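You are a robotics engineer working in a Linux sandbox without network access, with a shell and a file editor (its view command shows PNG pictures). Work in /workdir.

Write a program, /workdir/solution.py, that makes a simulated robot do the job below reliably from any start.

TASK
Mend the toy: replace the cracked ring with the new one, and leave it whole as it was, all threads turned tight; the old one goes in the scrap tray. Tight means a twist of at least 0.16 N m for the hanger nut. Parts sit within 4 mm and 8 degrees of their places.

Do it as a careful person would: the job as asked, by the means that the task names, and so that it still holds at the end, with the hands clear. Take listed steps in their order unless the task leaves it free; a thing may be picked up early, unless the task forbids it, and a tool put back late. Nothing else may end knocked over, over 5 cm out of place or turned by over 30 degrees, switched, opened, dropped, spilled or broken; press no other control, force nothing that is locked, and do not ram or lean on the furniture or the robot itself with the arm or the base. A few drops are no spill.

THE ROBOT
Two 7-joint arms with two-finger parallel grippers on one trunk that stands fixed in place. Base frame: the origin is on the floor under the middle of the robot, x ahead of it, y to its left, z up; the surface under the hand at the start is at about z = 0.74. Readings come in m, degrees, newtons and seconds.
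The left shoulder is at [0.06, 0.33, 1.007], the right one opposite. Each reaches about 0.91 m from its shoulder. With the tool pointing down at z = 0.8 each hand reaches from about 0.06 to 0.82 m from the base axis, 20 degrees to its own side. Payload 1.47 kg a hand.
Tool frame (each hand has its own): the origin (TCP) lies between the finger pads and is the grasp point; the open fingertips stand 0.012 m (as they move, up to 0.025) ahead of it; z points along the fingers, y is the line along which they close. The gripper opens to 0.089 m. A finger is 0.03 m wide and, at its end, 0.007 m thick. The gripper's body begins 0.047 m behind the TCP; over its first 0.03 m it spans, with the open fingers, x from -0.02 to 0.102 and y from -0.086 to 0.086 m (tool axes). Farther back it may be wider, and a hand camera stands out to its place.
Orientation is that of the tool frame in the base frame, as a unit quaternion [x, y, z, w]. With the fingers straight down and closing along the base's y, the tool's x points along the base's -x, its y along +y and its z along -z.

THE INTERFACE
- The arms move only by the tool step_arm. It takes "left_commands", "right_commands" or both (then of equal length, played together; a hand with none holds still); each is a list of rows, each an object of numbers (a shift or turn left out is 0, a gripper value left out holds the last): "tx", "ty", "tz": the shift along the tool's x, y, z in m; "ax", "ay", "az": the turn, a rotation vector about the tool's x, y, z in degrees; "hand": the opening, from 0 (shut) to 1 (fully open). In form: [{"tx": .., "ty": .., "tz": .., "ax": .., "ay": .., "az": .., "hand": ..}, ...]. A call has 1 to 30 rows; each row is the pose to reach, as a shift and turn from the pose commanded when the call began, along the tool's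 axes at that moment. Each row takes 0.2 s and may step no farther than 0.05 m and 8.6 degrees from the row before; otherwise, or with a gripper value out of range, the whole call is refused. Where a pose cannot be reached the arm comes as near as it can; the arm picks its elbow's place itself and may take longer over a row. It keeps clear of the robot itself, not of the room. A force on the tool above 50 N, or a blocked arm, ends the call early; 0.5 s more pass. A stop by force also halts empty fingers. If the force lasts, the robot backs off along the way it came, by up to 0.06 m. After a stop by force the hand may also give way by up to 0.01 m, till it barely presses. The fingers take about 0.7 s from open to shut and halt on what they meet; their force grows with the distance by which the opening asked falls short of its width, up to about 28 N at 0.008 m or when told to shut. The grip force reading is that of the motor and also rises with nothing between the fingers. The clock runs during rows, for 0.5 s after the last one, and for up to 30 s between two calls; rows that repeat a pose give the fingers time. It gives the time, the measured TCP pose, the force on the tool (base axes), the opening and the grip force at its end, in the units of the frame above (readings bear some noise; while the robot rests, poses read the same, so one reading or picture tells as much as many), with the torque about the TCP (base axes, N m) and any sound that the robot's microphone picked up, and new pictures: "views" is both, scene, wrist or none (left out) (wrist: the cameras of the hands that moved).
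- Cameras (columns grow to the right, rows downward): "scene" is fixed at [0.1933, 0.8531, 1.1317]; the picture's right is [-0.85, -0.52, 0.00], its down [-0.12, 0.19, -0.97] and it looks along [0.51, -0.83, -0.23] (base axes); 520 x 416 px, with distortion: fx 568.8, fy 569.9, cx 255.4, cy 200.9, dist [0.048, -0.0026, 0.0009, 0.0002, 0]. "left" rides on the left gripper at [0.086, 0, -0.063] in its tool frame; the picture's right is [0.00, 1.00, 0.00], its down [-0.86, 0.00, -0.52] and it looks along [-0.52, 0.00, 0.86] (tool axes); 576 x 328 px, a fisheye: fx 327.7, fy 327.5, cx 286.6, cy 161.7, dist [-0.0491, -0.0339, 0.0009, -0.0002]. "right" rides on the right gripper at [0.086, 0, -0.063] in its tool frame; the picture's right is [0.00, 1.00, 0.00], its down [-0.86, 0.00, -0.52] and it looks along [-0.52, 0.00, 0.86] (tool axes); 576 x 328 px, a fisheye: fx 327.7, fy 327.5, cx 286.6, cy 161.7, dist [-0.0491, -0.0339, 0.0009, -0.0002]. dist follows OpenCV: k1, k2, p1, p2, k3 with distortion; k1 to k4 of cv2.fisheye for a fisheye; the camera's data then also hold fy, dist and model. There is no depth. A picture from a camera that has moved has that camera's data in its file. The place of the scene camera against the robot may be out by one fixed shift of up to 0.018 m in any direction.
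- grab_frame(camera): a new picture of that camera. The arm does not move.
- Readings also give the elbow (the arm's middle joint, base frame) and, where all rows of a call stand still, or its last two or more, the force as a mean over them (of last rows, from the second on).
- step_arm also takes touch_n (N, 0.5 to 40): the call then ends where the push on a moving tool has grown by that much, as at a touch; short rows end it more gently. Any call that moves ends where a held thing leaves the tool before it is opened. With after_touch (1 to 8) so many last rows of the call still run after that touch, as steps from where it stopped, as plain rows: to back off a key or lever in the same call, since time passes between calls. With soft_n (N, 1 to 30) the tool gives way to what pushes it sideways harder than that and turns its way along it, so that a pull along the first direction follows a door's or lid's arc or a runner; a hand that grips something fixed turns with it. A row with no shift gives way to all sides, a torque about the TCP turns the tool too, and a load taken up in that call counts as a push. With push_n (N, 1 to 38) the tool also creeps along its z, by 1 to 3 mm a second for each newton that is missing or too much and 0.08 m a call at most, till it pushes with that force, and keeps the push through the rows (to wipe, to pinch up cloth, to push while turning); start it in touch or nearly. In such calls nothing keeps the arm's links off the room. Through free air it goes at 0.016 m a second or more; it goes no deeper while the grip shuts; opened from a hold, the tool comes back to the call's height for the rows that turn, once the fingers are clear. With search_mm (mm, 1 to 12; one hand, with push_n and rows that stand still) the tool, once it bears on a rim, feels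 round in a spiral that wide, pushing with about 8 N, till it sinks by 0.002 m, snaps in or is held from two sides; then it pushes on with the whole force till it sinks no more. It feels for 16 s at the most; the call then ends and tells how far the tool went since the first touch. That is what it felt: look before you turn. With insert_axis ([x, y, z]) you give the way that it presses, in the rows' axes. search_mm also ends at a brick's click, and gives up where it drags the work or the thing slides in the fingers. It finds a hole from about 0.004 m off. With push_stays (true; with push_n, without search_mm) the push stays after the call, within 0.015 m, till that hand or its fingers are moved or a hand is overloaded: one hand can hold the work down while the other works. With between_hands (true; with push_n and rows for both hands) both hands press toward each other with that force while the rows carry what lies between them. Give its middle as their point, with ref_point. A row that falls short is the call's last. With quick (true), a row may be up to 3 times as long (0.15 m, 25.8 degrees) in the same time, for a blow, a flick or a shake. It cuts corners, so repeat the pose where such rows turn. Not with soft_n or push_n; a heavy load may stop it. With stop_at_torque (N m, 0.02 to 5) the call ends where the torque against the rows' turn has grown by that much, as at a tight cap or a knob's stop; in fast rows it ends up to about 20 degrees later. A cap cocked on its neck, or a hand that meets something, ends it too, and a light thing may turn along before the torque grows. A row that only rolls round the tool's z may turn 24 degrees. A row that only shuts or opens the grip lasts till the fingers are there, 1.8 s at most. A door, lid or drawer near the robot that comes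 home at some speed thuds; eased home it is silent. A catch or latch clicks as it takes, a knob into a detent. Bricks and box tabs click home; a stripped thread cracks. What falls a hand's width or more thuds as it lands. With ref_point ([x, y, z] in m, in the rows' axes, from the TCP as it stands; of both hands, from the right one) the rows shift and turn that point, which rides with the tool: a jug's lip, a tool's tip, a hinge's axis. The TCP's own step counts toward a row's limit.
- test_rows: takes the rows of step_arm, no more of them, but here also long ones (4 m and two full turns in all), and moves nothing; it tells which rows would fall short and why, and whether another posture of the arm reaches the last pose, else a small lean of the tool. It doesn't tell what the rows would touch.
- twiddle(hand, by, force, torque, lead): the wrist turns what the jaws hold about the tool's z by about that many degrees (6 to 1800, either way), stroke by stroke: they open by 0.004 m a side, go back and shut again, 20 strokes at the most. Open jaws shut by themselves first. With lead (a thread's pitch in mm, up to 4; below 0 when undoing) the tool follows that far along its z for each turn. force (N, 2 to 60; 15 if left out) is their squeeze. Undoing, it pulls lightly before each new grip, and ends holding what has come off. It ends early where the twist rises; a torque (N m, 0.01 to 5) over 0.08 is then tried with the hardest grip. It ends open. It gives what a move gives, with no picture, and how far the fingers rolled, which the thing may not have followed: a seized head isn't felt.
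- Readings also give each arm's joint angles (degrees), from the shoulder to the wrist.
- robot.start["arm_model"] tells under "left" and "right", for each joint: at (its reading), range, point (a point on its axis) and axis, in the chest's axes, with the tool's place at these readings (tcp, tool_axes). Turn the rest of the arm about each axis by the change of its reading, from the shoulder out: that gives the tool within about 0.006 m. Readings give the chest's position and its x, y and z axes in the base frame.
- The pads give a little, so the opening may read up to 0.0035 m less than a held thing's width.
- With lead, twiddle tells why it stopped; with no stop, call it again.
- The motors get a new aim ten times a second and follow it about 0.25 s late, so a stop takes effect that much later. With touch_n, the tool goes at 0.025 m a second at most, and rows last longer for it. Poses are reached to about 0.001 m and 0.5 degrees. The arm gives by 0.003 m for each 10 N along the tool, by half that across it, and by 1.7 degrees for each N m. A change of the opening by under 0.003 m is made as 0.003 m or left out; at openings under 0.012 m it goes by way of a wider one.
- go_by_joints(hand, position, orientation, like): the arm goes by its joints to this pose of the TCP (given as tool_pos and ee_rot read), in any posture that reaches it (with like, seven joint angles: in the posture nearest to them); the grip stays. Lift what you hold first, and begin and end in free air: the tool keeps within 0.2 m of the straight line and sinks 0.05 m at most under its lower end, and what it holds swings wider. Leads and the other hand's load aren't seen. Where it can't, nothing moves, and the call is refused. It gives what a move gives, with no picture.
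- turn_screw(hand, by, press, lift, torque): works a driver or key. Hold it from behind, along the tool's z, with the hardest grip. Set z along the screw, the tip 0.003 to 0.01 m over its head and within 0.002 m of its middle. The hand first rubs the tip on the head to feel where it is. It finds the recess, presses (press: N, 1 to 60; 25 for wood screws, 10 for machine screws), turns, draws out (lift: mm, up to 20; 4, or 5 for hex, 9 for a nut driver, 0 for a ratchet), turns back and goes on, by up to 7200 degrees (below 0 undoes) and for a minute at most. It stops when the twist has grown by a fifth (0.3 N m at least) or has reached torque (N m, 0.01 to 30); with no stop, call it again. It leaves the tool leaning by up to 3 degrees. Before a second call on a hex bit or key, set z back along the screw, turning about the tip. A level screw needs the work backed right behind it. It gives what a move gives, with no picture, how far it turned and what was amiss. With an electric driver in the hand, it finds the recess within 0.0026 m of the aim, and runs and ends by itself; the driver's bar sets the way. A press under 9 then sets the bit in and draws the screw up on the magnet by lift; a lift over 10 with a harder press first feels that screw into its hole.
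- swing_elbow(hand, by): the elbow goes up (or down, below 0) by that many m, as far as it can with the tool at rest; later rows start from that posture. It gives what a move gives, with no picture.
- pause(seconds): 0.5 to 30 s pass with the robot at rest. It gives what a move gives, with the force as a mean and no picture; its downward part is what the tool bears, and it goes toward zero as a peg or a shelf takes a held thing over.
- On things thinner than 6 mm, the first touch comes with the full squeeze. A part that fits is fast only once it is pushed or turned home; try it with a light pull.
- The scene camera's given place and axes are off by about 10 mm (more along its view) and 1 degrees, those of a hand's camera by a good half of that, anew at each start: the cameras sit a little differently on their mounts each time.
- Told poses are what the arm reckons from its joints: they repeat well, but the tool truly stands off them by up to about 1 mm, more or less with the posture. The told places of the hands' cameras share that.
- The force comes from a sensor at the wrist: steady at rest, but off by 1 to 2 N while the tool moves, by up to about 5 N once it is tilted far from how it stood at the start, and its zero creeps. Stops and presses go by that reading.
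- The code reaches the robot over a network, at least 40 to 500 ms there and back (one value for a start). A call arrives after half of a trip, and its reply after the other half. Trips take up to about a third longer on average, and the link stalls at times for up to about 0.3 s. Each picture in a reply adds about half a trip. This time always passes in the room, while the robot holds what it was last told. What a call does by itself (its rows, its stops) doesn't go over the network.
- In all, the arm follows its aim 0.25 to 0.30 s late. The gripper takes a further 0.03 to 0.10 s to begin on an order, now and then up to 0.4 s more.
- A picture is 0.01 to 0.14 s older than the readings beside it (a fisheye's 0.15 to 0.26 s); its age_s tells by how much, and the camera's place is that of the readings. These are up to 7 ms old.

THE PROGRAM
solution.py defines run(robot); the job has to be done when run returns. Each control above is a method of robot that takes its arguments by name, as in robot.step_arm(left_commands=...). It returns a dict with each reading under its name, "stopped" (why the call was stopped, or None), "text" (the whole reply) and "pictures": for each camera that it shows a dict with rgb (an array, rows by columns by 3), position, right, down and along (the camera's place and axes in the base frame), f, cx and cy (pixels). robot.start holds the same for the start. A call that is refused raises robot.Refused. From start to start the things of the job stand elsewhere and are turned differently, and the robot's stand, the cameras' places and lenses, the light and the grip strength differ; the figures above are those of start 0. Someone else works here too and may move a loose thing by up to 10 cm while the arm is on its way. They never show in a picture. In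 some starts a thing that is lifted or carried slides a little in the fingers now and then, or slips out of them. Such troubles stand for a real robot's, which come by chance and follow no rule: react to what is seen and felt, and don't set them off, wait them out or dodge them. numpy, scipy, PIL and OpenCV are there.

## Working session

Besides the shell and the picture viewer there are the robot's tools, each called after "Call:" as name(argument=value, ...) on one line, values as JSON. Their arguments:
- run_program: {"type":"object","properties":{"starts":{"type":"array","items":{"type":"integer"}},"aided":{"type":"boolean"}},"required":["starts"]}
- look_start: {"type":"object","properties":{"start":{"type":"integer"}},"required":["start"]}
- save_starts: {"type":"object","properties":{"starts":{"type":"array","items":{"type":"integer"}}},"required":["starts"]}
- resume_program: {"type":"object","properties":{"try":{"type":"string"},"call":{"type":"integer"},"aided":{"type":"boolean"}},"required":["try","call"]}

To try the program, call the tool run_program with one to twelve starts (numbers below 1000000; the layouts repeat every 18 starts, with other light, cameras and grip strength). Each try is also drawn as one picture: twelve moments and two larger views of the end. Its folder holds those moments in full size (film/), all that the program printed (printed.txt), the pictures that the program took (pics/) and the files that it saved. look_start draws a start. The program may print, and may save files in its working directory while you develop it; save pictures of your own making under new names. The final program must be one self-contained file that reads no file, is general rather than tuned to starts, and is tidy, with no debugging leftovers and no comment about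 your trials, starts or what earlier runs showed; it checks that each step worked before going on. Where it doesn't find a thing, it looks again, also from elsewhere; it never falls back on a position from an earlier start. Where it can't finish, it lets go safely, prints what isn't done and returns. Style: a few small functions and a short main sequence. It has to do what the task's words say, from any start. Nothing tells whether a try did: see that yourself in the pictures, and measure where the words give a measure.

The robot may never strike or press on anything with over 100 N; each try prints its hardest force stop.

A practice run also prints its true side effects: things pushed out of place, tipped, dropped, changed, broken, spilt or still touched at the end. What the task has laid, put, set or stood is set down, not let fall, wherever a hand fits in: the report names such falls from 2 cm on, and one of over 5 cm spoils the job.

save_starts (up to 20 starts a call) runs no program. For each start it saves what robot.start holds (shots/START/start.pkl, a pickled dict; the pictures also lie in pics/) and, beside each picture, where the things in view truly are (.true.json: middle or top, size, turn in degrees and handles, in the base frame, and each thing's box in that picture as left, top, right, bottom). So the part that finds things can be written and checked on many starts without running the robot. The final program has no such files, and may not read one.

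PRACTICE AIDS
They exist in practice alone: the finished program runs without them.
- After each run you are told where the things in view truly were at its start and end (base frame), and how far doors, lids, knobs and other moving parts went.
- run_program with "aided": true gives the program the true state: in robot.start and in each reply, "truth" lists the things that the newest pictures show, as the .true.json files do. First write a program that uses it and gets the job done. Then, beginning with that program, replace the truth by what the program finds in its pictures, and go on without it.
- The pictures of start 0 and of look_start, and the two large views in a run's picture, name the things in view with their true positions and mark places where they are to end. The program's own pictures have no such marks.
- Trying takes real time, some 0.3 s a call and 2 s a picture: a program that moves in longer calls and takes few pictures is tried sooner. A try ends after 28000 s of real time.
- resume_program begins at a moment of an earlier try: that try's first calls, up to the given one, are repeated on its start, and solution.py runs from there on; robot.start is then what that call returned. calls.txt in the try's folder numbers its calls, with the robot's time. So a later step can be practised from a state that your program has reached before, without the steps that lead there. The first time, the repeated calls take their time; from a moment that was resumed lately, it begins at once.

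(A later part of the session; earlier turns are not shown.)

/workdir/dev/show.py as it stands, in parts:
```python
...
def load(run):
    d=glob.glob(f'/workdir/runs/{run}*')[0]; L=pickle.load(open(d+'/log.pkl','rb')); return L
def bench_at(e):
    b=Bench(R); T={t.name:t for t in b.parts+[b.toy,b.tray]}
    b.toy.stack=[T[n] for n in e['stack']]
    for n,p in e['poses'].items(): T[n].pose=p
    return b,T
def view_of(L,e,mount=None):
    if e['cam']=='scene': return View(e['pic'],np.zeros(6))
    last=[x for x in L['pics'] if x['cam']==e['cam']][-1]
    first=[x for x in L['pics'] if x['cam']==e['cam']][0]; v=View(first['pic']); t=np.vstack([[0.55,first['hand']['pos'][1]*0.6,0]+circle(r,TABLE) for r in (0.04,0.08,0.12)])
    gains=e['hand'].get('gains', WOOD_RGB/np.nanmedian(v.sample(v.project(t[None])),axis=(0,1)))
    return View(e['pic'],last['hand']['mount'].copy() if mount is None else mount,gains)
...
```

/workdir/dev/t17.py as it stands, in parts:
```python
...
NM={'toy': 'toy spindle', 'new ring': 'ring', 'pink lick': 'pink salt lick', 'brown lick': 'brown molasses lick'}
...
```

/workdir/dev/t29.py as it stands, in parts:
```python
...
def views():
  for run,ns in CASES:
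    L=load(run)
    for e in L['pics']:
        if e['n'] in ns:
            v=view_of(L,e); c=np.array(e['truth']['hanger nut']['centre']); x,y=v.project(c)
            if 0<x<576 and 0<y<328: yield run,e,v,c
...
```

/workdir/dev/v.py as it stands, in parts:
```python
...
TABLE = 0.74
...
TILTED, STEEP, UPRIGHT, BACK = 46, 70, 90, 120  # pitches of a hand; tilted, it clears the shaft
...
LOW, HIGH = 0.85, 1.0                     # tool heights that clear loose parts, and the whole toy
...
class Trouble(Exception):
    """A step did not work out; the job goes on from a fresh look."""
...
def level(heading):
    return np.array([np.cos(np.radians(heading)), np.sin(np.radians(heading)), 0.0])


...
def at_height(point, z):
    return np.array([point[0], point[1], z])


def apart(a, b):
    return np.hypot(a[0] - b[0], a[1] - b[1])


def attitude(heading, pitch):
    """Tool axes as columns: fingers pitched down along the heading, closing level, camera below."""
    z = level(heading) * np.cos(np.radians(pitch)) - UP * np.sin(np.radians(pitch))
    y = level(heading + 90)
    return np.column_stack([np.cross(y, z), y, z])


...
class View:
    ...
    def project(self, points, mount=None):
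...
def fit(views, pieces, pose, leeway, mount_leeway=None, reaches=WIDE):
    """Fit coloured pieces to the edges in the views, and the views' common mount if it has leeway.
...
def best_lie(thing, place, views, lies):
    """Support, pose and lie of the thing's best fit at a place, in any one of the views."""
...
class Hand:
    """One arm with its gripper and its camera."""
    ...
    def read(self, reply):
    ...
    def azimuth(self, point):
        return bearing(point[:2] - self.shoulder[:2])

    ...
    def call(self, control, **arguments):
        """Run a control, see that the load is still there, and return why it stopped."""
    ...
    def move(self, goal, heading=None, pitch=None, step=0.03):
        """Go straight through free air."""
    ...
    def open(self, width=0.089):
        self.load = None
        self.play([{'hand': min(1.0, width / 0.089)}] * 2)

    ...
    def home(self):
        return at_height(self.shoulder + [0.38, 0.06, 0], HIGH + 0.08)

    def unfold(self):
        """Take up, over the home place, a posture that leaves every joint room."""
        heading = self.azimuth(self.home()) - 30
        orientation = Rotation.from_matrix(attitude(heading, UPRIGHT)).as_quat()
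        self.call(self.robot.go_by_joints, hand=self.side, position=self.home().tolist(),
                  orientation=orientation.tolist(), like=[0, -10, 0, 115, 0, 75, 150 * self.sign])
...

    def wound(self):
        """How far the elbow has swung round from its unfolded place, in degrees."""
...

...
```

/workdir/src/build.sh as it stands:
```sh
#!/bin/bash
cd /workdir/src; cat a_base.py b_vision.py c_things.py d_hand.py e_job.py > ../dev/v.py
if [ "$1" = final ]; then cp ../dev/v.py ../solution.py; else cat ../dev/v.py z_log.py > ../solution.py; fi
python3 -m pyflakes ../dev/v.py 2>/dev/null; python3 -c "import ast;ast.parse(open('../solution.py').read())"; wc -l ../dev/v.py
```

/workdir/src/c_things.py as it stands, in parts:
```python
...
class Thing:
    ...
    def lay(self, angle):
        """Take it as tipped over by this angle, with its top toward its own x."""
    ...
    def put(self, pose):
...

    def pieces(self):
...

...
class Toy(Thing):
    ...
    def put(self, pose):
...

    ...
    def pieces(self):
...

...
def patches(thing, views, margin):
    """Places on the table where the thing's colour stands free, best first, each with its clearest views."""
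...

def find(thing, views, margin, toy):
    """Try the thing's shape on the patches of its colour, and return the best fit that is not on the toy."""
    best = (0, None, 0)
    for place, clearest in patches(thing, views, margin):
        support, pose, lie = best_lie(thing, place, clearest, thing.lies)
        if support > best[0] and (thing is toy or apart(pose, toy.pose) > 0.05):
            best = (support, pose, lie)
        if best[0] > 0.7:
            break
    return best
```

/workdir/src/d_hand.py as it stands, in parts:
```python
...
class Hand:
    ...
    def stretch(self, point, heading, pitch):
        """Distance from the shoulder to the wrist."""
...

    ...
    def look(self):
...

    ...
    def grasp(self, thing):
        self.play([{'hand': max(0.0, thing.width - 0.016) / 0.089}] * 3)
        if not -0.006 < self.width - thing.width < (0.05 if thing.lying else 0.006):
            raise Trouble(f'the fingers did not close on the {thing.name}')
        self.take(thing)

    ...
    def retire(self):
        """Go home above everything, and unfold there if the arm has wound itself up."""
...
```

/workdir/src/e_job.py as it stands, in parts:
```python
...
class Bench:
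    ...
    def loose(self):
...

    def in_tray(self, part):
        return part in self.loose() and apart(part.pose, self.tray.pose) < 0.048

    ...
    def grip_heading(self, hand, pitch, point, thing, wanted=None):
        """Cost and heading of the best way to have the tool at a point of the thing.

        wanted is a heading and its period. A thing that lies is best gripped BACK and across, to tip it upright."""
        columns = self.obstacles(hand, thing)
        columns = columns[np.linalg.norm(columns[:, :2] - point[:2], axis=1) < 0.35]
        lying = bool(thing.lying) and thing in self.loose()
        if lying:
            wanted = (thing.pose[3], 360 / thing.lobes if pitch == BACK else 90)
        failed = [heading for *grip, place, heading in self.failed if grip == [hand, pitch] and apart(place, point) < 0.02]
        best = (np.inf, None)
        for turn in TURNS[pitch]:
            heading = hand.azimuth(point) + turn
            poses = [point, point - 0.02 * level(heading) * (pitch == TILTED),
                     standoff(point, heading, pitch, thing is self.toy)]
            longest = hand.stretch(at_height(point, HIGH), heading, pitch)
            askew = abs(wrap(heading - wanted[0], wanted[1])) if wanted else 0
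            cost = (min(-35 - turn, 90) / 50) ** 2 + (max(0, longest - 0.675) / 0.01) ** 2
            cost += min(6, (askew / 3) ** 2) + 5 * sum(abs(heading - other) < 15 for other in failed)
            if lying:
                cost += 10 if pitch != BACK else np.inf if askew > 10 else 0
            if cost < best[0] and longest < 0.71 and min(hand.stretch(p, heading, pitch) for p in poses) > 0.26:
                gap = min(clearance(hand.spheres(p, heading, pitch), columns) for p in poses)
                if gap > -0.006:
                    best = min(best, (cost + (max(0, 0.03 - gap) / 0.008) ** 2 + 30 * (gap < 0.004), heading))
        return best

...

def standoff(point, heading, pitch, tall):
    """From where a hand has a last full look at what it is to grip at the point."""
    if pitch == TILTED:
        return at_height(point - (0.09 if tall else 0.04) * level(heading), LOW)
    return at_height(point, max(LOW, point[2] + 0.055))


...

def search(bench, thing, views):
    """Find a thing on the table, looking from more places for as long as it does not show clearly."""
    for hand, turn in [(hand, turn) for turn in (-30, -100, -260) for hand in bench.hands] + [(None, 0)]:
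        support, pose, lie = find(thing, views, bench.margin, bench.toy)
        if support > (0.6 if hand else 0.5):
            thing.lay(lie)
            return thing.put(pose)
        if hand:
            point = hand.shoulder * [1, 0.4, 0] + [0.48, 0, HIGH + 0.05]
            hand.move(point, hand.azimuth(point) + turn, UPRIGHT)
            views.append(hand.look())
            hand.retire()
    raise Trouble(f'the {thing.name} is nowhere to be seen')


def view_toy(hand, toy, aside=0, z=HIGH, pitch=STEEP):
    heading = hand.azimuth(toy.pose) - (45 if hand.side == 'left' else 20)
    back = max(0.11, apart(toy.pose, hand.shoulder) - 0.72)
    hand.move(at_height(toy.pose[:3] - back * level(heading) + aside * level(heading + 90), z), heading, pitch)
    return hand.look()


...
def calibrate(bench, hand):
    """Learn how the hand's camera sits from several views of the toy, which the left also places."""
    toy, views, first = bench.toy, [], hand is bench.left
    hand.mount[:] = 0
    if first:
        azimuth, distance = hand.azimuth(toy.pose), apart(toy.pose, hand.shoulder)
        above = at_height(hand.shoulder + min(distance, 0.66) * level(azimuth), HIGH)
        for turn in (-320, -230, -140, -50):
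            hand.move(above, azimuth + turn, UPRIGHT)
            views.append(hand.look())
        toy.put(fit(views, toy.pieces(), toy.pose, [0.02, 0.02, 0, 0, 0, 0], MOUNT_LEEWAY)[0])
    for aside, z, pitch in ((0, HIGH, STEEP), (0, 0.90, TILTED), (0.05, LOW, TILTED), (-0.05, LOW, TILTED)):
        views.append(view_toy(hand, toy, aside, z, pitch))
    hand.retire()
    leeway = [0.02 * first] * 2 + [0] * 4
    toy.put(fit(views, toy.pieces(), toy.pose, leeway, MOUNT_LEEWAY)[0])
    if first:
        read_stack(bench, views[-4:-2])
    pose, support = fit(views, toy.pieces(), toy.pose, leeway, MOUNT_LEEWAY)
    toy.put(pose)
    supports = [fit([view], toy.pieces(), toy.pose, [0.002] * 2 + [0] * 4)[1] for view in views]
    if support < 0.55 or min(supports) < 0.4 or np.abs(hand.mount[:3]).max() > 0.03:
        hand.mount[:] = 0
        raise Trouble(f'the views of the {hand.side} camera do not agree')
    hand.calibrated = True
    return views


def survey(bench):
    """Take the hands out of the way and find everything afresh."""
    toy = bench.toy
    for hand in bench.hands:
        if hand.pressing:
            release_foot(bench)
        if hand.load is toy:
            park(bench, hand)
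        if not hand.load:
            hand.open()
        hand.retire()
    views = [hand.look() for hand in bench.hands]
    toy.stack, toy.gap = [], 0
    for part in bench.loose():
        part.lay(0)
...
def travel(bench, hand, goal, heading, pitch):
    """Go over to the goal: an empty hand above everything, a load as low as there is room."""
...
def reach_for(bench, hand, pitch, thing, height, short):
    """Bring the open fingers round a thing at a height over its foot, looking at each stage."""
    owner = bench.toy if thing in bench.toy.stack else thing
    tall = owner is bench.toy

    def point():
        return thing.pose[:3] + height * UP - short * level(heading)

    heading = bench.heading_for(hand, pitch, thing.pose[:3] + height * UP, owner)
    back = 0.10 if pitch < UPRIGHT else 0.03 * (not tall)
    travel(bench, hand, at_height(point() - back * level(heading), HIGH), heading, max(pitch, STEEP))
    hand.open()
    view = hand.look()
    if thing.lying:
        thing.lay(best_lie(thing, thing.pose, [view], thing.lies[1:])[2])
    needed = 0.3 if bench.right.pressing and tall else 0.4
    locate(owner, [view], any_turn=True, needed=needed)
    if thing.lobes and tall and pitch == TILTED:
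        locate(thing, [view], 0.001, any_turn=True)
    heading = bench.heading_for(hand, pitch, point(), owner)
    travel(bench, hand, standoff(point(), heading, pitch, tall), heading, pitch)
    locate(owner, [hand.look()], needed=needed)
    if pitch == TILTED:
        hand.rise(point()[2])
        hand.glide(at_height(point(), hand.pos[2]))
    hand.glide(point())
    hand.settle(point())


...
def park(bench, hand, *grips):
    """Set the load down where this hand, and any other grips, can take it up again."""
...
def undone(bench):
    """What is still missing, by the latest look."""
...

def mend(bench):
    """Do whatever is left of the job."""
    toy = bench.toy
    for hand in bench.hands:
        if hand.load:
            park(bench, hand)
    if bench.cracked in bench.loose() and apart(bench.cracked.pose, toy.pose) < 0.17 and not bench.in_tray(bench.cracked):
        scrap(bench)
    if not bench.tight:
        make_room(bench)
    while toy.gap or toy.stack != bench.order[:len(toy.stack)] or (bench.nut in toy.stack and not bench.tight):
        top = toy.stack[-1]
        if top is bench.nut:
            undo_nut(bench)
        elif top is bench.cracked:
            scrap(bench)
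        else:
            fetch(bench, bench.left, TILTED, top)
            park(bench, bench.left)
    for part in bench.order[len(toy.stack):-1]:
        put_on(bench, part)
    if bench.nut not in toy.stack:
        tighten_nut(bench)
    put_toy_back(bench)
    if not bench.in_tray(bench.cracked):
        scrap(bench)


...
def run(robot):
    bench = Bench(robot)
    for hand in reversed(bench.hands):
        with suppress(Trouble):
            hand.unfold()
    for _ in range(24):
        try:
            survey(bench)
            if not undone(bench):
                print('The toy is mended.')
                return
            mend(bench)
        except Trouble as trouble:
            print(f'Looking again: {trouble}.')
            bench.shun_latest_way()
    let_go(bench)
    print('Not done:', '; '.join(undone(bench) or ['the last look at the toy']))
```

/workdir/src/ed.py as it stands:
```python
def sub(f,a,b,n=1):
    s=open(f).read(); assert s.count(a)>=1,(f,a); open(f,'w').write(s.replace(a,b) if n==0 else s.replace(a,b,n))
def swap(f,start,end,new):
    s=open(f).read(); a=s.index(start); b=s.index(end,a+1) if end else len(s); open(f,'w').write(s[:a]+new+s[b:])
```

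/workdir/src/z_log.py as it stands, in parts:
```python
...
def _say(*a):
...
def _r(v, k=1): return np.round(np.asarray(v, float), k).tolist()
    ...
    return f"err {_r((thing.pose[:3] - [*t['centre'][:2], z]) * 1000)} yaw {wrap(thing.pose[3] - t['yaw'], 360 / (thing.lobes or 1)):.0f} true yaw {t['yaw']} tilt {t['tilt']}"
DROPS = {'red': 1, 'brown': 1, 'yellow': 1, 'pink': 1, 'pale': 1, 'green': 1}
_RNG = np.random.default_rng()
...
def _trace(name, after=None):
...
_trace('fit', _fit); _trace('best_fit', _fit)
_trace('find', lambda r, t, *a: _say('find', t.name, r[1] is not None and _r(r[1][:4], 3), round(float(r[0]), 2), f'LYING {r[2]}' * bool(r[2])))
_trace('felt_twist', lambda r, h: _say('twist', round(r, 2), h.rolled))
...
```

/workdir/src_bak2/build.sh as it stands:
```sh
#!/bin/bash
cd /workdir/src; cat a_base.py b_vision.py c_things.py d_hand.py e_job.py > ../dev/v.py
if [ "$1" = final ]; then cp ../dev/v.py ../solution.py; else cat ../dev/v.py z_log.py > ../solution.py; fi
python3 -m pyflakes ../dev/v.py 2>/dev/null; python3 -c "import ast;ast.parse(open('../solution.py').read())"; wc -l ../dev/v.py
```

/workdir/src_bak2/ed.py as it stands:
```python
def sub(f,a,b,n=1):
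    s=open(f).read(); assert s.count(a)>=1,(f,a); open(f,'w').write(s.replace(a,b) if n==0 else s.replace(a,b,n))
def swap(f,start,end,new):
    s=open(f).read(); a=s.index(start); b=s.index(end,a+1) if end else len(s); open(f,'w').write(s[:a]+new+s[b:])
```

View /workdir/my/z.png

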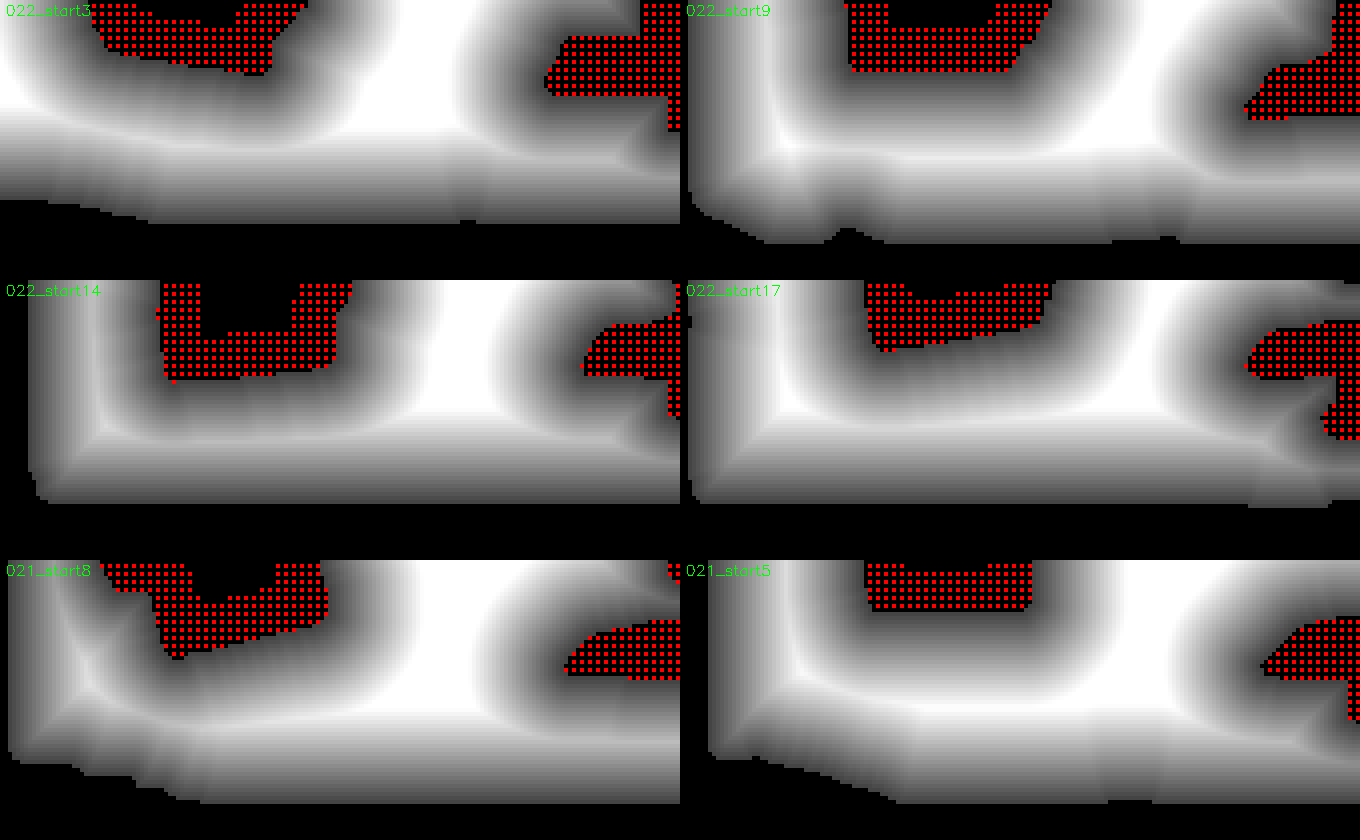

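```bash
cd /workdir; grep -h "refused" runs/*/log.txt | cut -c1-420 | sort | uniq | head -5; grep -n -B6 -m1 "refused" runs/021_start8/log.txt | cut -c1-220; cat dev/lg.sh; cat dev/t31.py
```

```text
 267  744.0   TROUBLE survey the left arm refused: it found no way there; nothing moved support [0.4, 0.28, 0.32, 0.58] [[-145.0, -82.0, 52.0, 105.0, -108.0, -95.0, 175.0], [8.0, -18.0, 1.0, 116.0, 0.0, 81.0, -150.0]]
 274  750.5   TROUBLE survey the left arm refused: it found no way there; nothing moved support [0.4, 0.28, 0.32, 0.58] [[-145.0, -82.0, 51.0, 106.0, -108.0, -95.0, 175.0], [8.0, -18.0, 1.0, 116.0, 0.0, 81.0, -150.0]]
 281  756.9   TROUBLE survey the left arm refused: it found no way there; nothing moved support [0.4, 0.28, 0.32, 0.58] [[-144.0, -82.0, 51.0, 108.0, -109.0, -95.0, 175.0], [8.0, -18.0, 1.0, 116.0, 0.0, 81.0, -150.0]]
 288  763.4   TROUBLE survey the left arm refused: it found no way there; nothing moved support [0.4, 0.28, 0.32, 0.58] [[-144.0, -82.0, 51.0, 108.0, -110.0, -95.0, 175.0], [8.0, -18.0, 1.0, 116.0, 0.0, 81.0, -150.0]]
 295  769.8   TROUBLE survey the left arm refused: it found no way there; nothing moved support [0.4, 0.28, 0.32, 0.58] [[-143.0, -81.0, 51.0, 110.0, -111.0, -94.0, 175.0], [8.0, -18.0, 1.0, 116.0, 0.0, 81.0, -150.0]]
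139- 256  710.9  mend
140- 256  710.9   park left
141- 256  710.9    set_down left [0.51, 0.65, 0.74] -209.6
142- 259  730.9      * step_arm left stopped in row 6 (left hand): the arm was blocked (forearm on something outside); the commanded [0.5069, 0.6298, 0.8538] [1.0, -1.0, -1.0] 0.0515  
143- 259  730.9      TROUBLE travel the left hand was stopped support [0.4, 0.28, 0.32, 0.58] [[-30.0, 60.0, -41.0, 97.0, -78.0, -92.0, 37.0], [8.0, -18.0, 1.0, 116.0, 0.0, 81.0, -150.0]]
144- 259  730.9  survey
145: 267  744.0   TROUBLE survey the left arm refused: it found no way there; nothing moved support [0.4, 0.28, 0.32, 0.58] [[-145.0, -82.0, 52.0, 105.0, -108.0, -95.0, 175.0], [8.0, -18.0, 1.0, 116.0, 0.0, 81.0, -150.0]
#!/bin/bash
# usage: lg.sh RUN_startS [grep -v pattern]
grep -v -E "${2:-travel|reach_for|find }" /workdir/runs/$1/log.txt | sed 's/stopped in row/row/; s/the force on the tool changed by as much as was asked; the comm[a-z ]*/touch /; s/; the commanded pose[a-z ]*/ /; s/ (\(left\|right\) hand)//; s/true yaw/ty/; s/  */ /g' | cut -c1-${3:-190}
from t17 import *
import time
for run,ns,name in (('020_start1',(87,88,90),'hanger nut'),('020_start7',(86,87,89),'hanger nut'),('020_start13',(86,87,89),'hanger nut'),('020_start13',(150,151,153),'hanger nut'),('020_start13',(357,358,360),'hanger nut'),('019_start8',(289,290,291,292,293),'hanger nut')):
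    L=load(run); es=[e for e in L['pics'] if e['n'] in ns]; b,T=bench_at(es[-1]); t0=time.time()
    tr=[e['truth'].get(NM.get(name,name)) for e in es]; tr=[t for t in tr if t]
    s,p,l=find(T[name],[view_of(L,e) for e in es],L['margin'] if run>'020' else None,b.toy)
    print(name,round(s,2),np.round(p,3),l,tr and (tr[0]['centre'],tr[0]['yaw'],tr[0]['tilt']),round(time.time()-t0,1))
```

```bash
cd /workdir; cp -r src src_bak3; cat dev/v.py > solution.py; cat >> solution.py <<'E'

def run(robot):
    h = Hand.__new__(Hand); h.robot, h.side, h.sign = robot, 'left', 1
    h.shoulder = np.array([0.06, 0.33, 1.007]); h.load = None; h.rolled = 0; h.read(robot.start); h.aim = (h.heading, 90)
    print(h.pos, h.heading, h.joints)
    def attempt(pos, turn, like):
        q = Rotation.from_matrix(attitude(h.azimuth(pos) + turn, 90)).as_quat()
        try:
            h.call(robot.go_by_joints, hand='left', position=list(map(float, pos)), orientation=q.tolist(), like=like)
            print('OK', pos, turn, h.joints); return True
        except Trouble as e:
            print('no', pos, turn, str(e)[-40:]); return False
    like = [0, -10, 0, 115, 0, 75, 150]
    for d in ([0, 0, 0], [0, 0.25, 0], [0.15, 0, 0], [0, -0.2, 0], [0, 0, 0.15], [0,0,-0.08]):
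        for turn, l7 in ((-30, 150), (-180, 0), (-330, -150)):
            if attempt(h.home() + d, turn, like[:6] + [l7]) and h.wound() < 20: return
E
```

```text
(no output)
```

Call:
resume_program(try="021_start8", call=267, aided=true)

```text
start 8: the program ran to its end; ended at 747 s after 18 calls; force stops 0; side effects: toy green is still touched; picture: runs/023_start8/film.png
truly, at the start (base frame, m): toy spindle middle [0.543, 0.232, 0.829], turned -59.0 degrees; ring middle [0.594, 0.117, 0.753], turned -3.0 degrees; pink salt lick middle [0.543, 0.232, 0.817], turned -59.0 degrees; yellow roller middle [0.543, 0.232, 0.851], turned -59.0 degrees; brown molasses lick middle [0.543, 0.232, 0.885], turned -59.0 degrees; hanger nut middle [0.543, 0.232, 0.93], turned -59.0 degrees; cracked ring middle [0.543, 0.232, 0.783], turned -59.0 degrees; toy scrap top [0.625, -0.1, 0.744], turned -90.0 degrees
truly, at the end (base frame, m): toy spindle middle [0.543, 0.232, 0.829], turned -59.0 degrees; ring middle [0.464, 0.503, 1.015], turned 173.0 degrees; pink salt lick middle [0.631, 0.573, 0.761], turned -37.0 degrees; yellow roller middle [0.49, 0.53, 0.753], turned -30.0 degrees; brown molasses lick middle [0.61, 0.45, 0.761], turned -60.0 degrees; hanger nut middle [0.471, 0.41, 0.763], turned 118.0 degrees; cracked ring middle [0.628, -0.101, 0.757], turned -73.0 degrees; toy scrap top [0.625, -0.1, 0.744], turned -90.0 degrees; scrap tray middle [0.625, -0.1, 0.755], turned -90.0 degrees
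[0.4636 0.5007 1.0417] -106.88189711276954 [-145.2, -82.2, 51.5, 104.6, -107.5, -94.9, 175.2]
no [0.44 0.39 1.08] -30 ed: it found no way there; nothing moved
no [0.44 0.39 1.08] -180 ed: it found no way there; nothing moved
no [0.44 0.39 1.08] -330 ed: it found no way there; nothing moved
no [0.44 0.64 1.08] -30 ed: it found no way there; nothing moved
no [0.44 0.64 1.08] -180 ed: it found no way there; nothing moved
no [0.44 0.64 1.08] -330 ed: it found no way there; nothing moved
no [0.59 0.39 1.08] -30 ed: it found no way there; nothing moved
no [0.59 0.39 1.08] -180 ed: it found no way there; nothing moved
no [0.59 0.39 1.08] -330 ed: it found no way there; nothing moved
no [0.44 0.19 1.08] -30 ed: it found no way there; nothing moved
no [0.44 0.19 1.08] -180 ed: it found no way there; nothing moved
no [0.44 0.19 1.08] -330 ed: it found no way there; nothing moved
no [0.44 0.39 1.23] -30 ed: it found no way there; nothing moved
no [0.44 0.39 1.23] -180 ed: it found no way there; nothing moved
no [0.44 0.39 1.23] -330 ed: it found no way there; nothing moved
no [0.44 0.39 1.  ] -30 ed: it found no way there; nothing moved
no [0.44 0.39 1.  ] -180 ed: it found no way there; nothing moved
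no [0.44 0.39 1.  ] -330 ed: it found no way there; nothing moved
```

```bash
cd /workdir; cat dev/v.py > solution.py; cat >> solution.py <<'E'

def run(robot):
    h = Hand.__new__(Hand); h.robot, h.side, h.sign = robot, 'left', 1
    h.shoulder = np.array([0.06, 0.33, 1.007]); h.load = None; h.rolled = 0; h.read(robot.start); h.aim = (h.heading, 90)
    print(robot.start['left_elbow'])
    def attempt(pos, turn, like):
        q = Rotation.from_matrix(attitude(h.azimuth(pos) + turn, 90)).as_quat()
        try:
            h.call(robot.go_by_joints, hand='left', position=list(map(float, pos)), orientation=q.tolist(), **({'like': like} if like else {}))
            print('OK', pos, turn, h.joints); return True
        except Trouble as e:
            print('no', pos, turn, like, str(e)[-20:]); return False
    like = [0, -10, 0, 115, 0, 75, 150]
    for by in (0.2, 0.2, -0.3):
        try:
            r = robot.swing_elbow(hand='left', by=by); h.read(r); print('swing', by, h.joints, r['left_elbow'])
        except robot.Refused as e: print(e)
        if attempt(h.home(), -30, like): return
    for k in range(3):
        attempt(h.home(), -30, None)
        if attempt(h.home(), -30, like): return
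E
```

```text
(no output)
```

Call:
resume_program(try="021_start8", call=267, aided=true)

```text
start 8: the program ran to its end; ended at 749 s after 12 calls; force stops 0; side effects: toy green is still touched; picture: runs/024_start8/film.png
truly, at the start (base frame, m): toy spindle middle [0.543, 0.232, 0.829], turned -59.0 degrees; ring middle [0.594, 0.117, 0.753], turned -3.0 degrees; pink salt lick middle [0.543, 0.232, 0.817], turned -59.0 degrees; yellow roller middle [0.543, 0.232, 0.851], turned -59.0 degrees; brown molasses lick middle [0.543, 0.232, 0.885], turned -59.0 degrees; hanger nut middle [0.543, 0.232, 0.93], turned -59.0 degrees; cracked ring middle [0.543, 0.232, 0.783], turned -59.0 degrees; toy scrap top [0.625, -0.1, 0.744], turned -90.0 degrees
truly, at the end (base frame, m): toy spindle middle [0.543, 0.232, 0.829], turned -59.0 degrees; ring middle [0.464, 0.503, 1.015], turned 173.0 degrees; pink salt lick middle [0.631, 0.573, 0.761], turned -37.0 degrees; yellow roller middle [0.49, 0.53, 0.753], turned -30.0 degrees; brown molasses lick middle [0.61, 0.45, 0.761], turned -60.0 degrees; hanger nut middle [0.471, 0.41, 0.763], turned 118.0 degrees; cracked ring middle [0.628, -0.101, 0.757], turned -73.0 degrees; toy scrap top [0.625, -0.1, 0.744], turned -90.0 degrees; scrap tray middle [0.625, -0.1, 0.755], turned -90.0 degrees
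[0.3181, 0.2011, 1.0789]
swing 0.2 [-145.2, -82.2, 51.5, 104.6, -107.5, -94.9, 175.2] [0.3181, 0.2011, 1.0789]
no [0.44 0.39 1.08] -30 [0, -10, 0, 115, 0, 75, 150] there; nothing moved
swing 0.2 [-145.2, -82.2, 51.5, 104.6, -107.5, -94.9, 175.2] [0.3181, 0.2011, 1.0789]
no [0.44 0.39 1.08] -30 [0, -10, 0, 115, 0, 75, 150] there; nothing moved
swing -0.3 [-145.2, -82.2, 51.5, 104.6, -107.5, -94.9, 175.2] [0.3181, 0.2011, 1.0789]
no [0.44 0.39 1.08] -30 [0, -10, 0, 115, 0, 75, 150] there; nothing moved
no [0.44 0.39 1.08] -30 None there; nothing moved
no [0.44 0.39 1.08] -30 [0, -10, 0, 115, 0, 75, 150] there; nothing moved
no [0.44 0.39 1.08] -30 None there; nothing moved
no [0.44 0.39 1.08] -30 [0, -10, 0, 115, 0, 75, 150] there; nothing moved
no [0.44 0.39 1.08] -30 None there; nothing moved
no [0.44 0.39 1.08] -30 [0, -10, 0, 115, 0, 75, 150] there; nothing moved
```

```bash
cd /workdir; cat dev/v.py > solution.py; cat >> solution.py <<'E'

def run(robot):
    h = Hand.__new__(Hand); h.robot, h.side, h.sign = robot, 'left', 1
    h.shoulder = np.array([0.06, 0.33, 1.007]); h.load = None; h.rolled = 0; h.read(robot.start); h.aim = (h.heading, 90)
    for d, turn, pitch in (([0.2, 0, 0.1], -180, 90), ([0.22, 0, 0.1], -30, 90), ([0.4, 0, 0.2], -30, 46)):
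        try: h.move(h.home() + d, turn, pitch)
        except Trouble as e: print(e)
        print(h.pos, round(h.heading), h.joints)
        try: h.unfold(); print('OK', h.joints); return
        except Trouble as e: print(e)
E
```

```text
(no output)
```

Call:
resume_program(try="021_start8", call=267, aided=true)

```text
start 8: the program ran to its end; ended at 764 s after 24 calls; force stops 0; side effects: toy green is still touched; picture: runs/025_start8/film.png
truly, at the start (base frame, m): toy spindle middle [0.543, 0.232, 0.829], turned -59.0 degrees; ring middle [0.594, 0.117, 0.753], turned -3.0 degrees; pink salt lick middle [0.543, 0.232, 0.817], turned -59.0 degrees; yellow roller middle [0.543, 0.232, 0.851], turned -59.0 degrees; brown molasses lick middle [0.543, 0.232, 0.885], turned -59.0 degrees; hanger nut middle [0.543, 0.232, 0.93], turned -59.0 degrees; cracked ring middle [0.543, 0.232, 0.783], turned -59.0 degrees; toy scrap top [0.625, -0.1, 0.744], turned -90.0 degrees
truly, at the end (base frame, m): toy spindle middle [0.543, 0.232, 0.829], turned -59.0 degrees; ring middle [0.548, 0.438, 1.08], turned 140.0 degrees; pink salt lick middle [0.631, 0.573, 0.761], turned -37.0 degrees; yellow roller middle [0.49, 0.53, 0.753], turned -30.0 degrees; brown molasses lick middle [0.61, 0.45, 0.761], turned -60.0 degrees; hanger nut middle [0.471, 0.41, 0.763], turned 118.0 degrees; cracked ring middle [0.628, -0.101, 0.757], turned -73.0 degrees; toy scrap top [0.625, -0.1, 0.744], turned -90.0 degrees; scrap tray middle [0.625, -0.1, 0.755], turned -90.0 degrees; stall toy leaflet middle [0.836, 0.247, 0.873], turned -76.0 degrees
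the left hand fell short
[0.5526 0.4413 1.1116] -147 [-161.3, -45.6, 98.8, 52.7, -130.0, -94.7, 175.2]
the left arm refused: it found no way there; nothing moved
the left hand fell short
[0.5512 0.4403 1.1095] -145 [-158.4, -46.6, 94.4, 56.0, -128.2, -94.1, 175.8]
the left arm refused: it found no way there; nothing moved
the left hand fell short
[0.5506 0.4408 1.1066] -143 [-156.6, -47.8, 90.8, 58.8, -125.9, -94.0, 175.7]
the left arm refused: it found no way there; nothing moved
```

```bash
cd /workdir/dev; cat t17.py; cat > t41.py <<'E'
from t17 import *
import glob,os,sys
from multiprocessing import Pool
def job(run):
    try: L=load(run)
    except Exception: return []
    out=[]; seen=set(); rng=np.random.default_rng(0)
    for e in L['pics']:
        h=e['hand']
        if not h or h['pitch']<80 or h['pos'][2]<0.98 or h['load'] or not np.any(h['mount']): continue
        b,T=bench_at(e); v=view_of(L,e)
        for p in b.parts:
            t=e['truth'].get(NM.get(p.name,p.name))
            if not t or p.name in e['stack'] or t['centre'][2]>0.78 or t['centre'][2]<0.7: continue
            c=np.array(t['centre']); d=v.eye-c; el=np.degrees(np.arctan2(d[2],np.hypot(*d[:2]))); px=v.project(c[None])[0]
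            key=(p.name,tuple(np.round(c,2)),round(el/5))
            if el<58 or not(40<px[0]<536 and 60<px[1]<295) or key in seen: continue
            seen.add(key); place=np.array([*(c[:2]+rng.normal(0,0.008,2)),TABLE])
            r=[best_lie(p,place,[v],[l]) for l in p.lies]; s,pose,l=max(r,key=lambda x:x[0])
            ok=(l==0)==(min(t['tilt'],abs(180-t['tilt']))<20)
            out.append(f"{'ok ' if ok else 'BAD'} {run} {e['n']} {p.name:13s} el {el:.0f} tilt {t['tilt']:.0f} lie {l} {[round(float(x[0]),2) for x in r]} err {apart(pose,c)*1000:.0f}")
    return out
runs=[os.path.basename(r) for r in sorted(glob.glob('../runs/019*')+glob.glob('../runs/02[012]*'))]
with Pool(os.cpu_count()) as P: R=sum(P.map(job,runs),[])
open('t41.txt','w').write('\n'.join(R)); print(len(R), sum(r.startswith('BAD') for r in R))
E
nproc; time python3 t41.py; grep BAD t41.txt; grep -v "tilt [0-9] " t41.txt | head -40; for n in hanger new cracked pink yellow brown; do grep "$n" t41.txt | grep "tilt [0-9] " | head -5; done
```

```text
from show import *
import re, v
NM={'toy': 'toy spindle', 'new ring': 'ring', 'pink lick': 'pink salt lick', 'brown lick': 'brown molasses lick'}
def score_map(thing, views, margin):
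    grid = table_grid(0.01)
    grid = (grid if margin is None else grid[margin > 0]).reshape(-1, 1, 3)
    around = grid + circle(thing.radius + 0.018, thing.height / 3, 12)
    grounds = ('wood',) if margin is None or thing.colour == 'grey' else ('wood', 'grey')
    score, count = 0, 1; per=[]
    for view in views:
        inside = view.shows(thing.colour, grid + thing.probes())
        outside = np.nan_to_num(sum(view.shows(ground, around) for ground in grounds))
        per.append((np.nan_to_num(inside).mean(1), outside.mean(1)))
        score = score + np.nan_to_num(inside).mean(1) * outside.mean(1)
        count = count + np.isfinite(inside).mean(1)
    return grid[:,0], score/count, per
def surveys(runs='01[56]'):
    for d in sorted(glob.glob(f'/workdir/runs/{runs}*')):
        L=pickle.load(open(d+'/log.pkl','rb')); P=L['pics']
        first=True
        for i,e in enumerate(P):
            if e['cam']=='scene':
                es=[P[i+1],P[i+2],e]; vs=[view_of(L,x,np.zeros(6) if first else None) for x in es]
                truth={}
                for x in es: truth.update(x['truth'])
                yield d.split('/')[-1],L,e,vs,truth,(None if first else L['margin'])
                first=False
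if __name__=='__main__':
  for name,L,e,vs,truth,margin in surveys():
    b=Bench(R); out=[]
    for t in [b.toy,b.tray]+b.parts:
        tr=truth.get(NM.get(t.name,t.name))
        if not tr or (t in b.parts and tr['foot_top_z'][0]>0.755): continue
        g,s,per=score_map(t,vs,margin); near=np.linalg.norm(g[:,:2]-tr['centre'][:2],axis=1)<0.04
        k=np.argmax(s*~near); j=np.argmax(s*near)
        out.append(f"{t.name[:5]} {s[near].max():.2f}/{s[k]:.2f}"+(' '+' '.join(f'{a[j]:.1f}*{o[j]:.1f}' for a,o in per) if s[j]<0.27 else ''))
    print(name,e['n'],' | '.join(out))
2
64 0
ok  019_start8 260 cracked ring  el 68 tilt 161 lie 0 [0.41, 0.39] err 2
ok  019_start8 299 cracked ring  el 62 tilt 161 lie 0 [0.64, 0.43] err 5
ok  019_start8 374 new ring      el 61 tilt 90 lie 90 [0.52, 0.78] err 1
ok  019_start8 463 cracked ring  el 63 tilt 161 lie 0 [0.58, 0.41] err 5
ok  021_start5 284 yellow roller el 58 tilt 90 lie 90 [0.53, 0.78] err 0
ok  022_start17 94 hanger nut    el 77 tilt 90 lie 90 [0.27, 0.61, 0.48] err 14
ok  022_start9 117 new ring      el 64 tilt 90 lie 90 [0.33, 0.91] err 1
ok  022_start9 126 new ring      el 79 tilt 90 lie 90 [0.28, 0.69] err 1
ok  022_start9 126 hanger nut    el 77 tilt 90 lie 90 [0.22, 0.57, 0.35] err 13
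ok  022_start9 153 hanger nut    el 66 tilt 90 lie 90 [0.4, 0.83, 0.45] err 15
ok  022_start9 176 new ring      el 66 tilt 180 lie 0 [0.92, 0.51] err 2
ok  022_start9 176 hanger nut    el 72 tilt 90 lie 90 [0.23, 0.51, 0.29] err 14
ok  022_start9 214 hanger nut    el 73 tilt 90 lie 90 [0.35, 0.53, 0.31] err 14
ok  022_start9 229 hanger nut    el 81 tilt 90 lie 90 [0.32, 0.65, 0.53] err 13
ok  022_start9 281 yellow roller el 70 tilt 180 lie 0 [0.83, 0.4] err 2
ok  022_start9 468 pink lick     el 69 tilt 180 lie 0 [0.84, 0.38] err 0
ok  022_start9 468 brown lick    el 60 tilt 180 lie 0 [0.74, 0.56] err 1
ok  019_start1 369 hanger nut    el 69 tilt 0 lie 0 [0.78, 0.34, 0.47] err 0
ok  019_start13 340 hanger nut    el 69 tilt 0 lie 0 [0.8, 0.23, 0.45] err 2
ok  019_start14 369 hanger nut    el 69 tilt 0 lie 0 [0.73, 0.27, 0.51] err 2
ok  019_start15 357 hanger nut    el 69 tilt 0 lie 0 [0.75, 0.23, 0.5] err 1
ok  019_start3 365 hanger nut    el 69 tilt 0 lie 0 [0.74, 0.25, 0.48] err 2
ok  019_start10 197 new ring      el 69 tilt 0 lie 0 [0.85, 0.4] err 2
ok  019_start8 199 new ring      el 69 tilt 0 lie 0 [0.9, 0.4] err 2
ok  020_start1 93 new ring      el 58 tilt 0 lie 0 [0.9, 0.52] err 1
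ok  020_start1 99 new ring      el 63 tilt 0 lie 0 [0.92, 0.52] err 1
ok  020_start1 150 new ring      el 65 tilt 0 lie 0 [0.91, 0.45] err 0
ok  021_start2 209 cracked ring  el 60 tilt 0 lie 0 [0.7, 0.56] err 6
ok  022_start17 535 cracked ring  el 65 tilt 0 lie 0 [0.69, 0.43] err 2
ok  022_start3 565 cracked ring  el 58 tilt 0 lie 0 [0.79, 0.58] err 2
ok  021_start2 208 pink lick     el 67 tilt 0 lie 0 [0.77, 0.52] err 2
ok  022_start17 413 pink lick     el 63 tilt 0 lie 0 [0.84, 0.53] err 0
ok  019_start8 302 yellow roller el 61 tilt 0 lie 0 [0.87, 0.43] err 1
ok  021_start8 221 yellow roller el 66 tilt 0 lie 0 [0.84, 0.49] err 1
ok  019_start10 267 brown lick    el 71 tilt 0 lie 0 [0.73, 0.38] err 1
ok  019_start6 169 brown lick    el 63 tilt 0 lie 0 [0.92, 0.49] err 0
ok  019_start6 175 brown lick    el 58 tilt 0 lie 0 [0.95, 0.63] err 1
ok  021_start10 263 brown lick    el 70 tilt 0 lie 0 [0.71, 0.39] err 1
ok  021_start2 208 brown lick    el 66 tilt 0 lie 0 [0.8, 0.4] err 2
real	0m42.780s
user	1m4.762s
sys	0m2.282s
```

```bash
cd /workdir/src; cat > p.py <<'E'
from ed import *
swap('c_things.py', "def find(thing", None, "")
s=open('c_things.py').read().rstrip('\n')+'\n\n\n'; open('c_things.py','w').write(s)
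swap('e_job.py', "def search(", "def view_toy(", '''def view_from_above(hand, place, turn, z=HIGH, reach=0.66):
    azimuth, distance = hand.azimuth(place), min(reach, apart(place, hand.shoulder))
    hand.move(at_height(hand.shoulder + distance * level(azimuth), z), azimuth + turn, UPRIGHT)
    return hand.look()


def inspect(bench, part, place):
    """Fit a part from above, where standing and lying cannot be mistaken for each other."""
    hand = min(bench.hands, key=lambda hand: apart(hand.shoulder, place))
    view = view_from_above(hand, place, -90, HIGH + 0.03, 0.63)
    hand.retire()
    return best_lie(part, place, [view], part.lies)


def find(bench, thing, views):
    """Try the thing's shape on the patches of its colour, and return the best fit that is not on the toy."""
    best = (0, None, 0)
    for place, clearest in patches(thing, views, bench.margin):
        support, pose, lie = best_lie(thing, place, clearest, thing.lies)
        if support < 0.3 or (thing is not bench.toy and apart(pose, bench.toy.pose) < 0.05):
            continue
        if thing in bench.parts and not bench.loaded():
            support, pose, lie = inspect(bench, thing, pose)
        if support > best[0]:
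            best = (support, pose, lie)
        if best[0] > 0.7:
            break
    return best


def search(bench, thing, views):
    """Find a thing on the table, looking from more places for as long as it does not show clearly."""
    for hand, turn in [(hand, turn) for turn in (-30, -100, -260) for hand in bench.hands] + [(None, 0)]:
        support, pose, lie = find(bench, thing, views)
        if support > (0.45 if not hand else 0.5 if thing in bench.parts else 0.6):
            thing.lay(lie)
            return thing.put(pose)
        if hand:
            views.append(view_from_above(hand, hand.shoulder * [1, 0.4, 0] + [0.48, 0, 0], turn, HIGH + 0.05))
            hand.retire()
    raise Trouble(f'the {thing.name} is nowhere to be seen')


''')
swap('e_job.py', "        azimuth, distance = hand.azimuth(toy.pose), apart(toy.pose, hand.shoulder)\n", "        toy.put(fit(views, toy.pieces(), toy.pose, [0.02, 0.02, 0",
 "        views = [view_from_above(hand, toy.pose, turn) for turn in (-320, -230, -140, -50)]\n")
sub('e_job.py', '''    def in_tray(self, part):''', '''    def loaded(self):
        return [hand for hand in self.hands if hand.load]

    def in_tray(self, part):''')
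sub('e_job.py', '''    if thing.lying:
        thing.lay(best_lie(thing, thing.pose, [view], thing.lies[1:])[2])
''', '')
sub('e_job.py', '''    for hand in bench.hands:
        if hand.load:
            park(bench, hand)
    if bench.cracked in''', '''    if bench.cracked in''')
sub('e_job.py', '''            if not undone(bench):
                print('The toy is mended.')
                return
            mend(bench)
''', '''            if bench.loaded():
                park(bench, bench.loaded()[0])
            elif undone(bench):
                mend(bench)
            else:
                print('The toy is mended.')
                return
''')
sub('e_job.py', "            longest = hand.stretch(at_height(point, HIGH), heading, pitch)\n",
 "            longest = max(hand.stretch(at_height(point - back * level(heading), HIGH), heading, pitch)\n                          for back in (0, {STEEP: 0.10, UPRIGHT: 0.03 * (thing is not self.toy)}.get(pitch, 0)))\n")
sub('d_hand.py', "thing.width - 0.016", "thing.width - 0.013")
sub('z_log.py', "DROPS = {'red': 1, 'brown': 1, 'yellow': 1, 'pink': 1, 'pale': 1, 'green': 1}", "DROPS = {}")
sub('z_log.py', "_trace('find', lambda r, t, *a:", "_trace('inspect', lambda r, b, t, p: _say('inspect', t.name, _r(p[:2], 3), _r(r[1][:4], 3), round(float(r[0]), 2), r[2]))\n_trace('find', lambda r, b, t, *a:")
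E
python3 p.py; ./build.sh; tail -c 300 c_things.py | cat -A | tail -5; cd ..; dev/lg.sh 022_start9 | grep -E "shift|make_room|park|set_down|TROUBLE|DROP" | cut -c1-120 | head -60
```

```text
1211 ../dev/v.py
        pose, support = place_on_table(trial, [view], 0.02, True)$
        fits.append((support - 0.04 * bool(lie), pose, lie))$
    return max(fits, key=lambda fit: fit[0])$
$
$
 38 64.2 make_room
 70 270.3 park left
 70 270.3 set_down left [0.53, 0.45, 0.74] -20.67
 71 271.9 DROP hanger nut [0.556, 0.403, 0.978]
 93 309.4 make_room
 93 309.4 shift new ring
 106 338.6 park left
 106 338.6 set_down left [0.53, 0.47, 0.74] -18.4
 107 340.9 DROP new ring [0.53, 0.47, 0.958]
 121 363.6 make_room
 121 363.6 shift new ring
 138 402.3 park left
 138 402.3 set_down left [0.53, 0.47, 0.74] -19.4
 149 435.6 shift hanger nut
 163 462.1 park left
 163 462.1 set_down left [0.43, 0.33, 0.74] -125
 171 483.3 TROUBLE shift the hanger nut still lies on its side support [0.88, 0.71, 0.7, 0.69] [[-23.0, -19.0, 12.0, 117
 186 525.0 make_room
 203 569.9 park left
 203 569.9 set_down left [0.69, 0.47, 0.74] -33.46
 204 572.2 DROP brown lick [0.63, 0.416, 0.822]
 224 628.4 make_room
 224 628.4 shift hanger nut
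 241 673.5 park left
 241 673.5 set_down left [0.69, 0.51, 0.74] -20.05
 270 738.5 park left
 270 738.5 set_down left [0.43, 0.33, 0.74] -43.98
 271 740.7 DROP yellow roller [0.428, 0.332, 0.799]
 285 764.0 make_room
 300 804.0 park left
 300 804.0 set_down left [0.63, 0.61, 0.74] -9.83
 332 880.0 set_down right [0.546, -0.0288, 0.744] -14.31
 404 1012.4 TROUBLE pick the fingers did not close on the pink lick support [0.88, 0.93, 0.93, 0.93] [[-21.0, 37.0, -11.
 414 1027.7 make_room
 432 1067.0 DROP pink lick [0.579, 0.396, 0.862]
 446 1090.5 make_room
 446 1090.5 shift pink lick
 463 1120.3 make_room
 463 1120.3 shift pink lick
 478 1158.7 park left
 478 1158.7 set_down left [0.57, 0.47, 0.74] -19.64
```

```bash
cd /workdir/src; cat > p.py <<'E'
from ed import *
swap('e_job.py', "            poses = [point, point - 0.02", "            askew =", '''            poses = [point, point - 0.02 * level(heading) * (pitch == TILTED), standoff(point, heading, pitch, tall)]
            longest = max(hand.stretch(p, heading, pitch)
                          for p in (at_height(point, HIGH), overlook(point, heading, pitch, tall)))
''')
sub('e_job.py', "        lying = bool(thing.lying) and thing in self.loose()\n", "        tall, lying = thing is self.toy, bool(thing.lying) and thing in self.loose()\n")
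sub('e_job.py', "def standoff(", '''def overlook(point, heading, pitch, tall):
    """From where a hand has a first look at what it is to grip at the point."""
    return at_height(point - (0.10 if pitch < UPRIGHT else 0.03 * (not tall)) * level(heading), HIGH)


def standoff(''')
sub('e_job.py', '''    back = 0.10 if pitch < UPRIGHT else 0.03 * (not tall)
    travel(bench, hand, at_height(point() - back * level(heading), HIGH), heading, max(pitch, STEEP))
''', '''    travel(bench, hand, overlook(point(), heading, pitch, tall), heading, max(pitch, STEEP))
''')
E
python3 p.py; ./build.sh
```

```text
1214 ../dev/v.py
```

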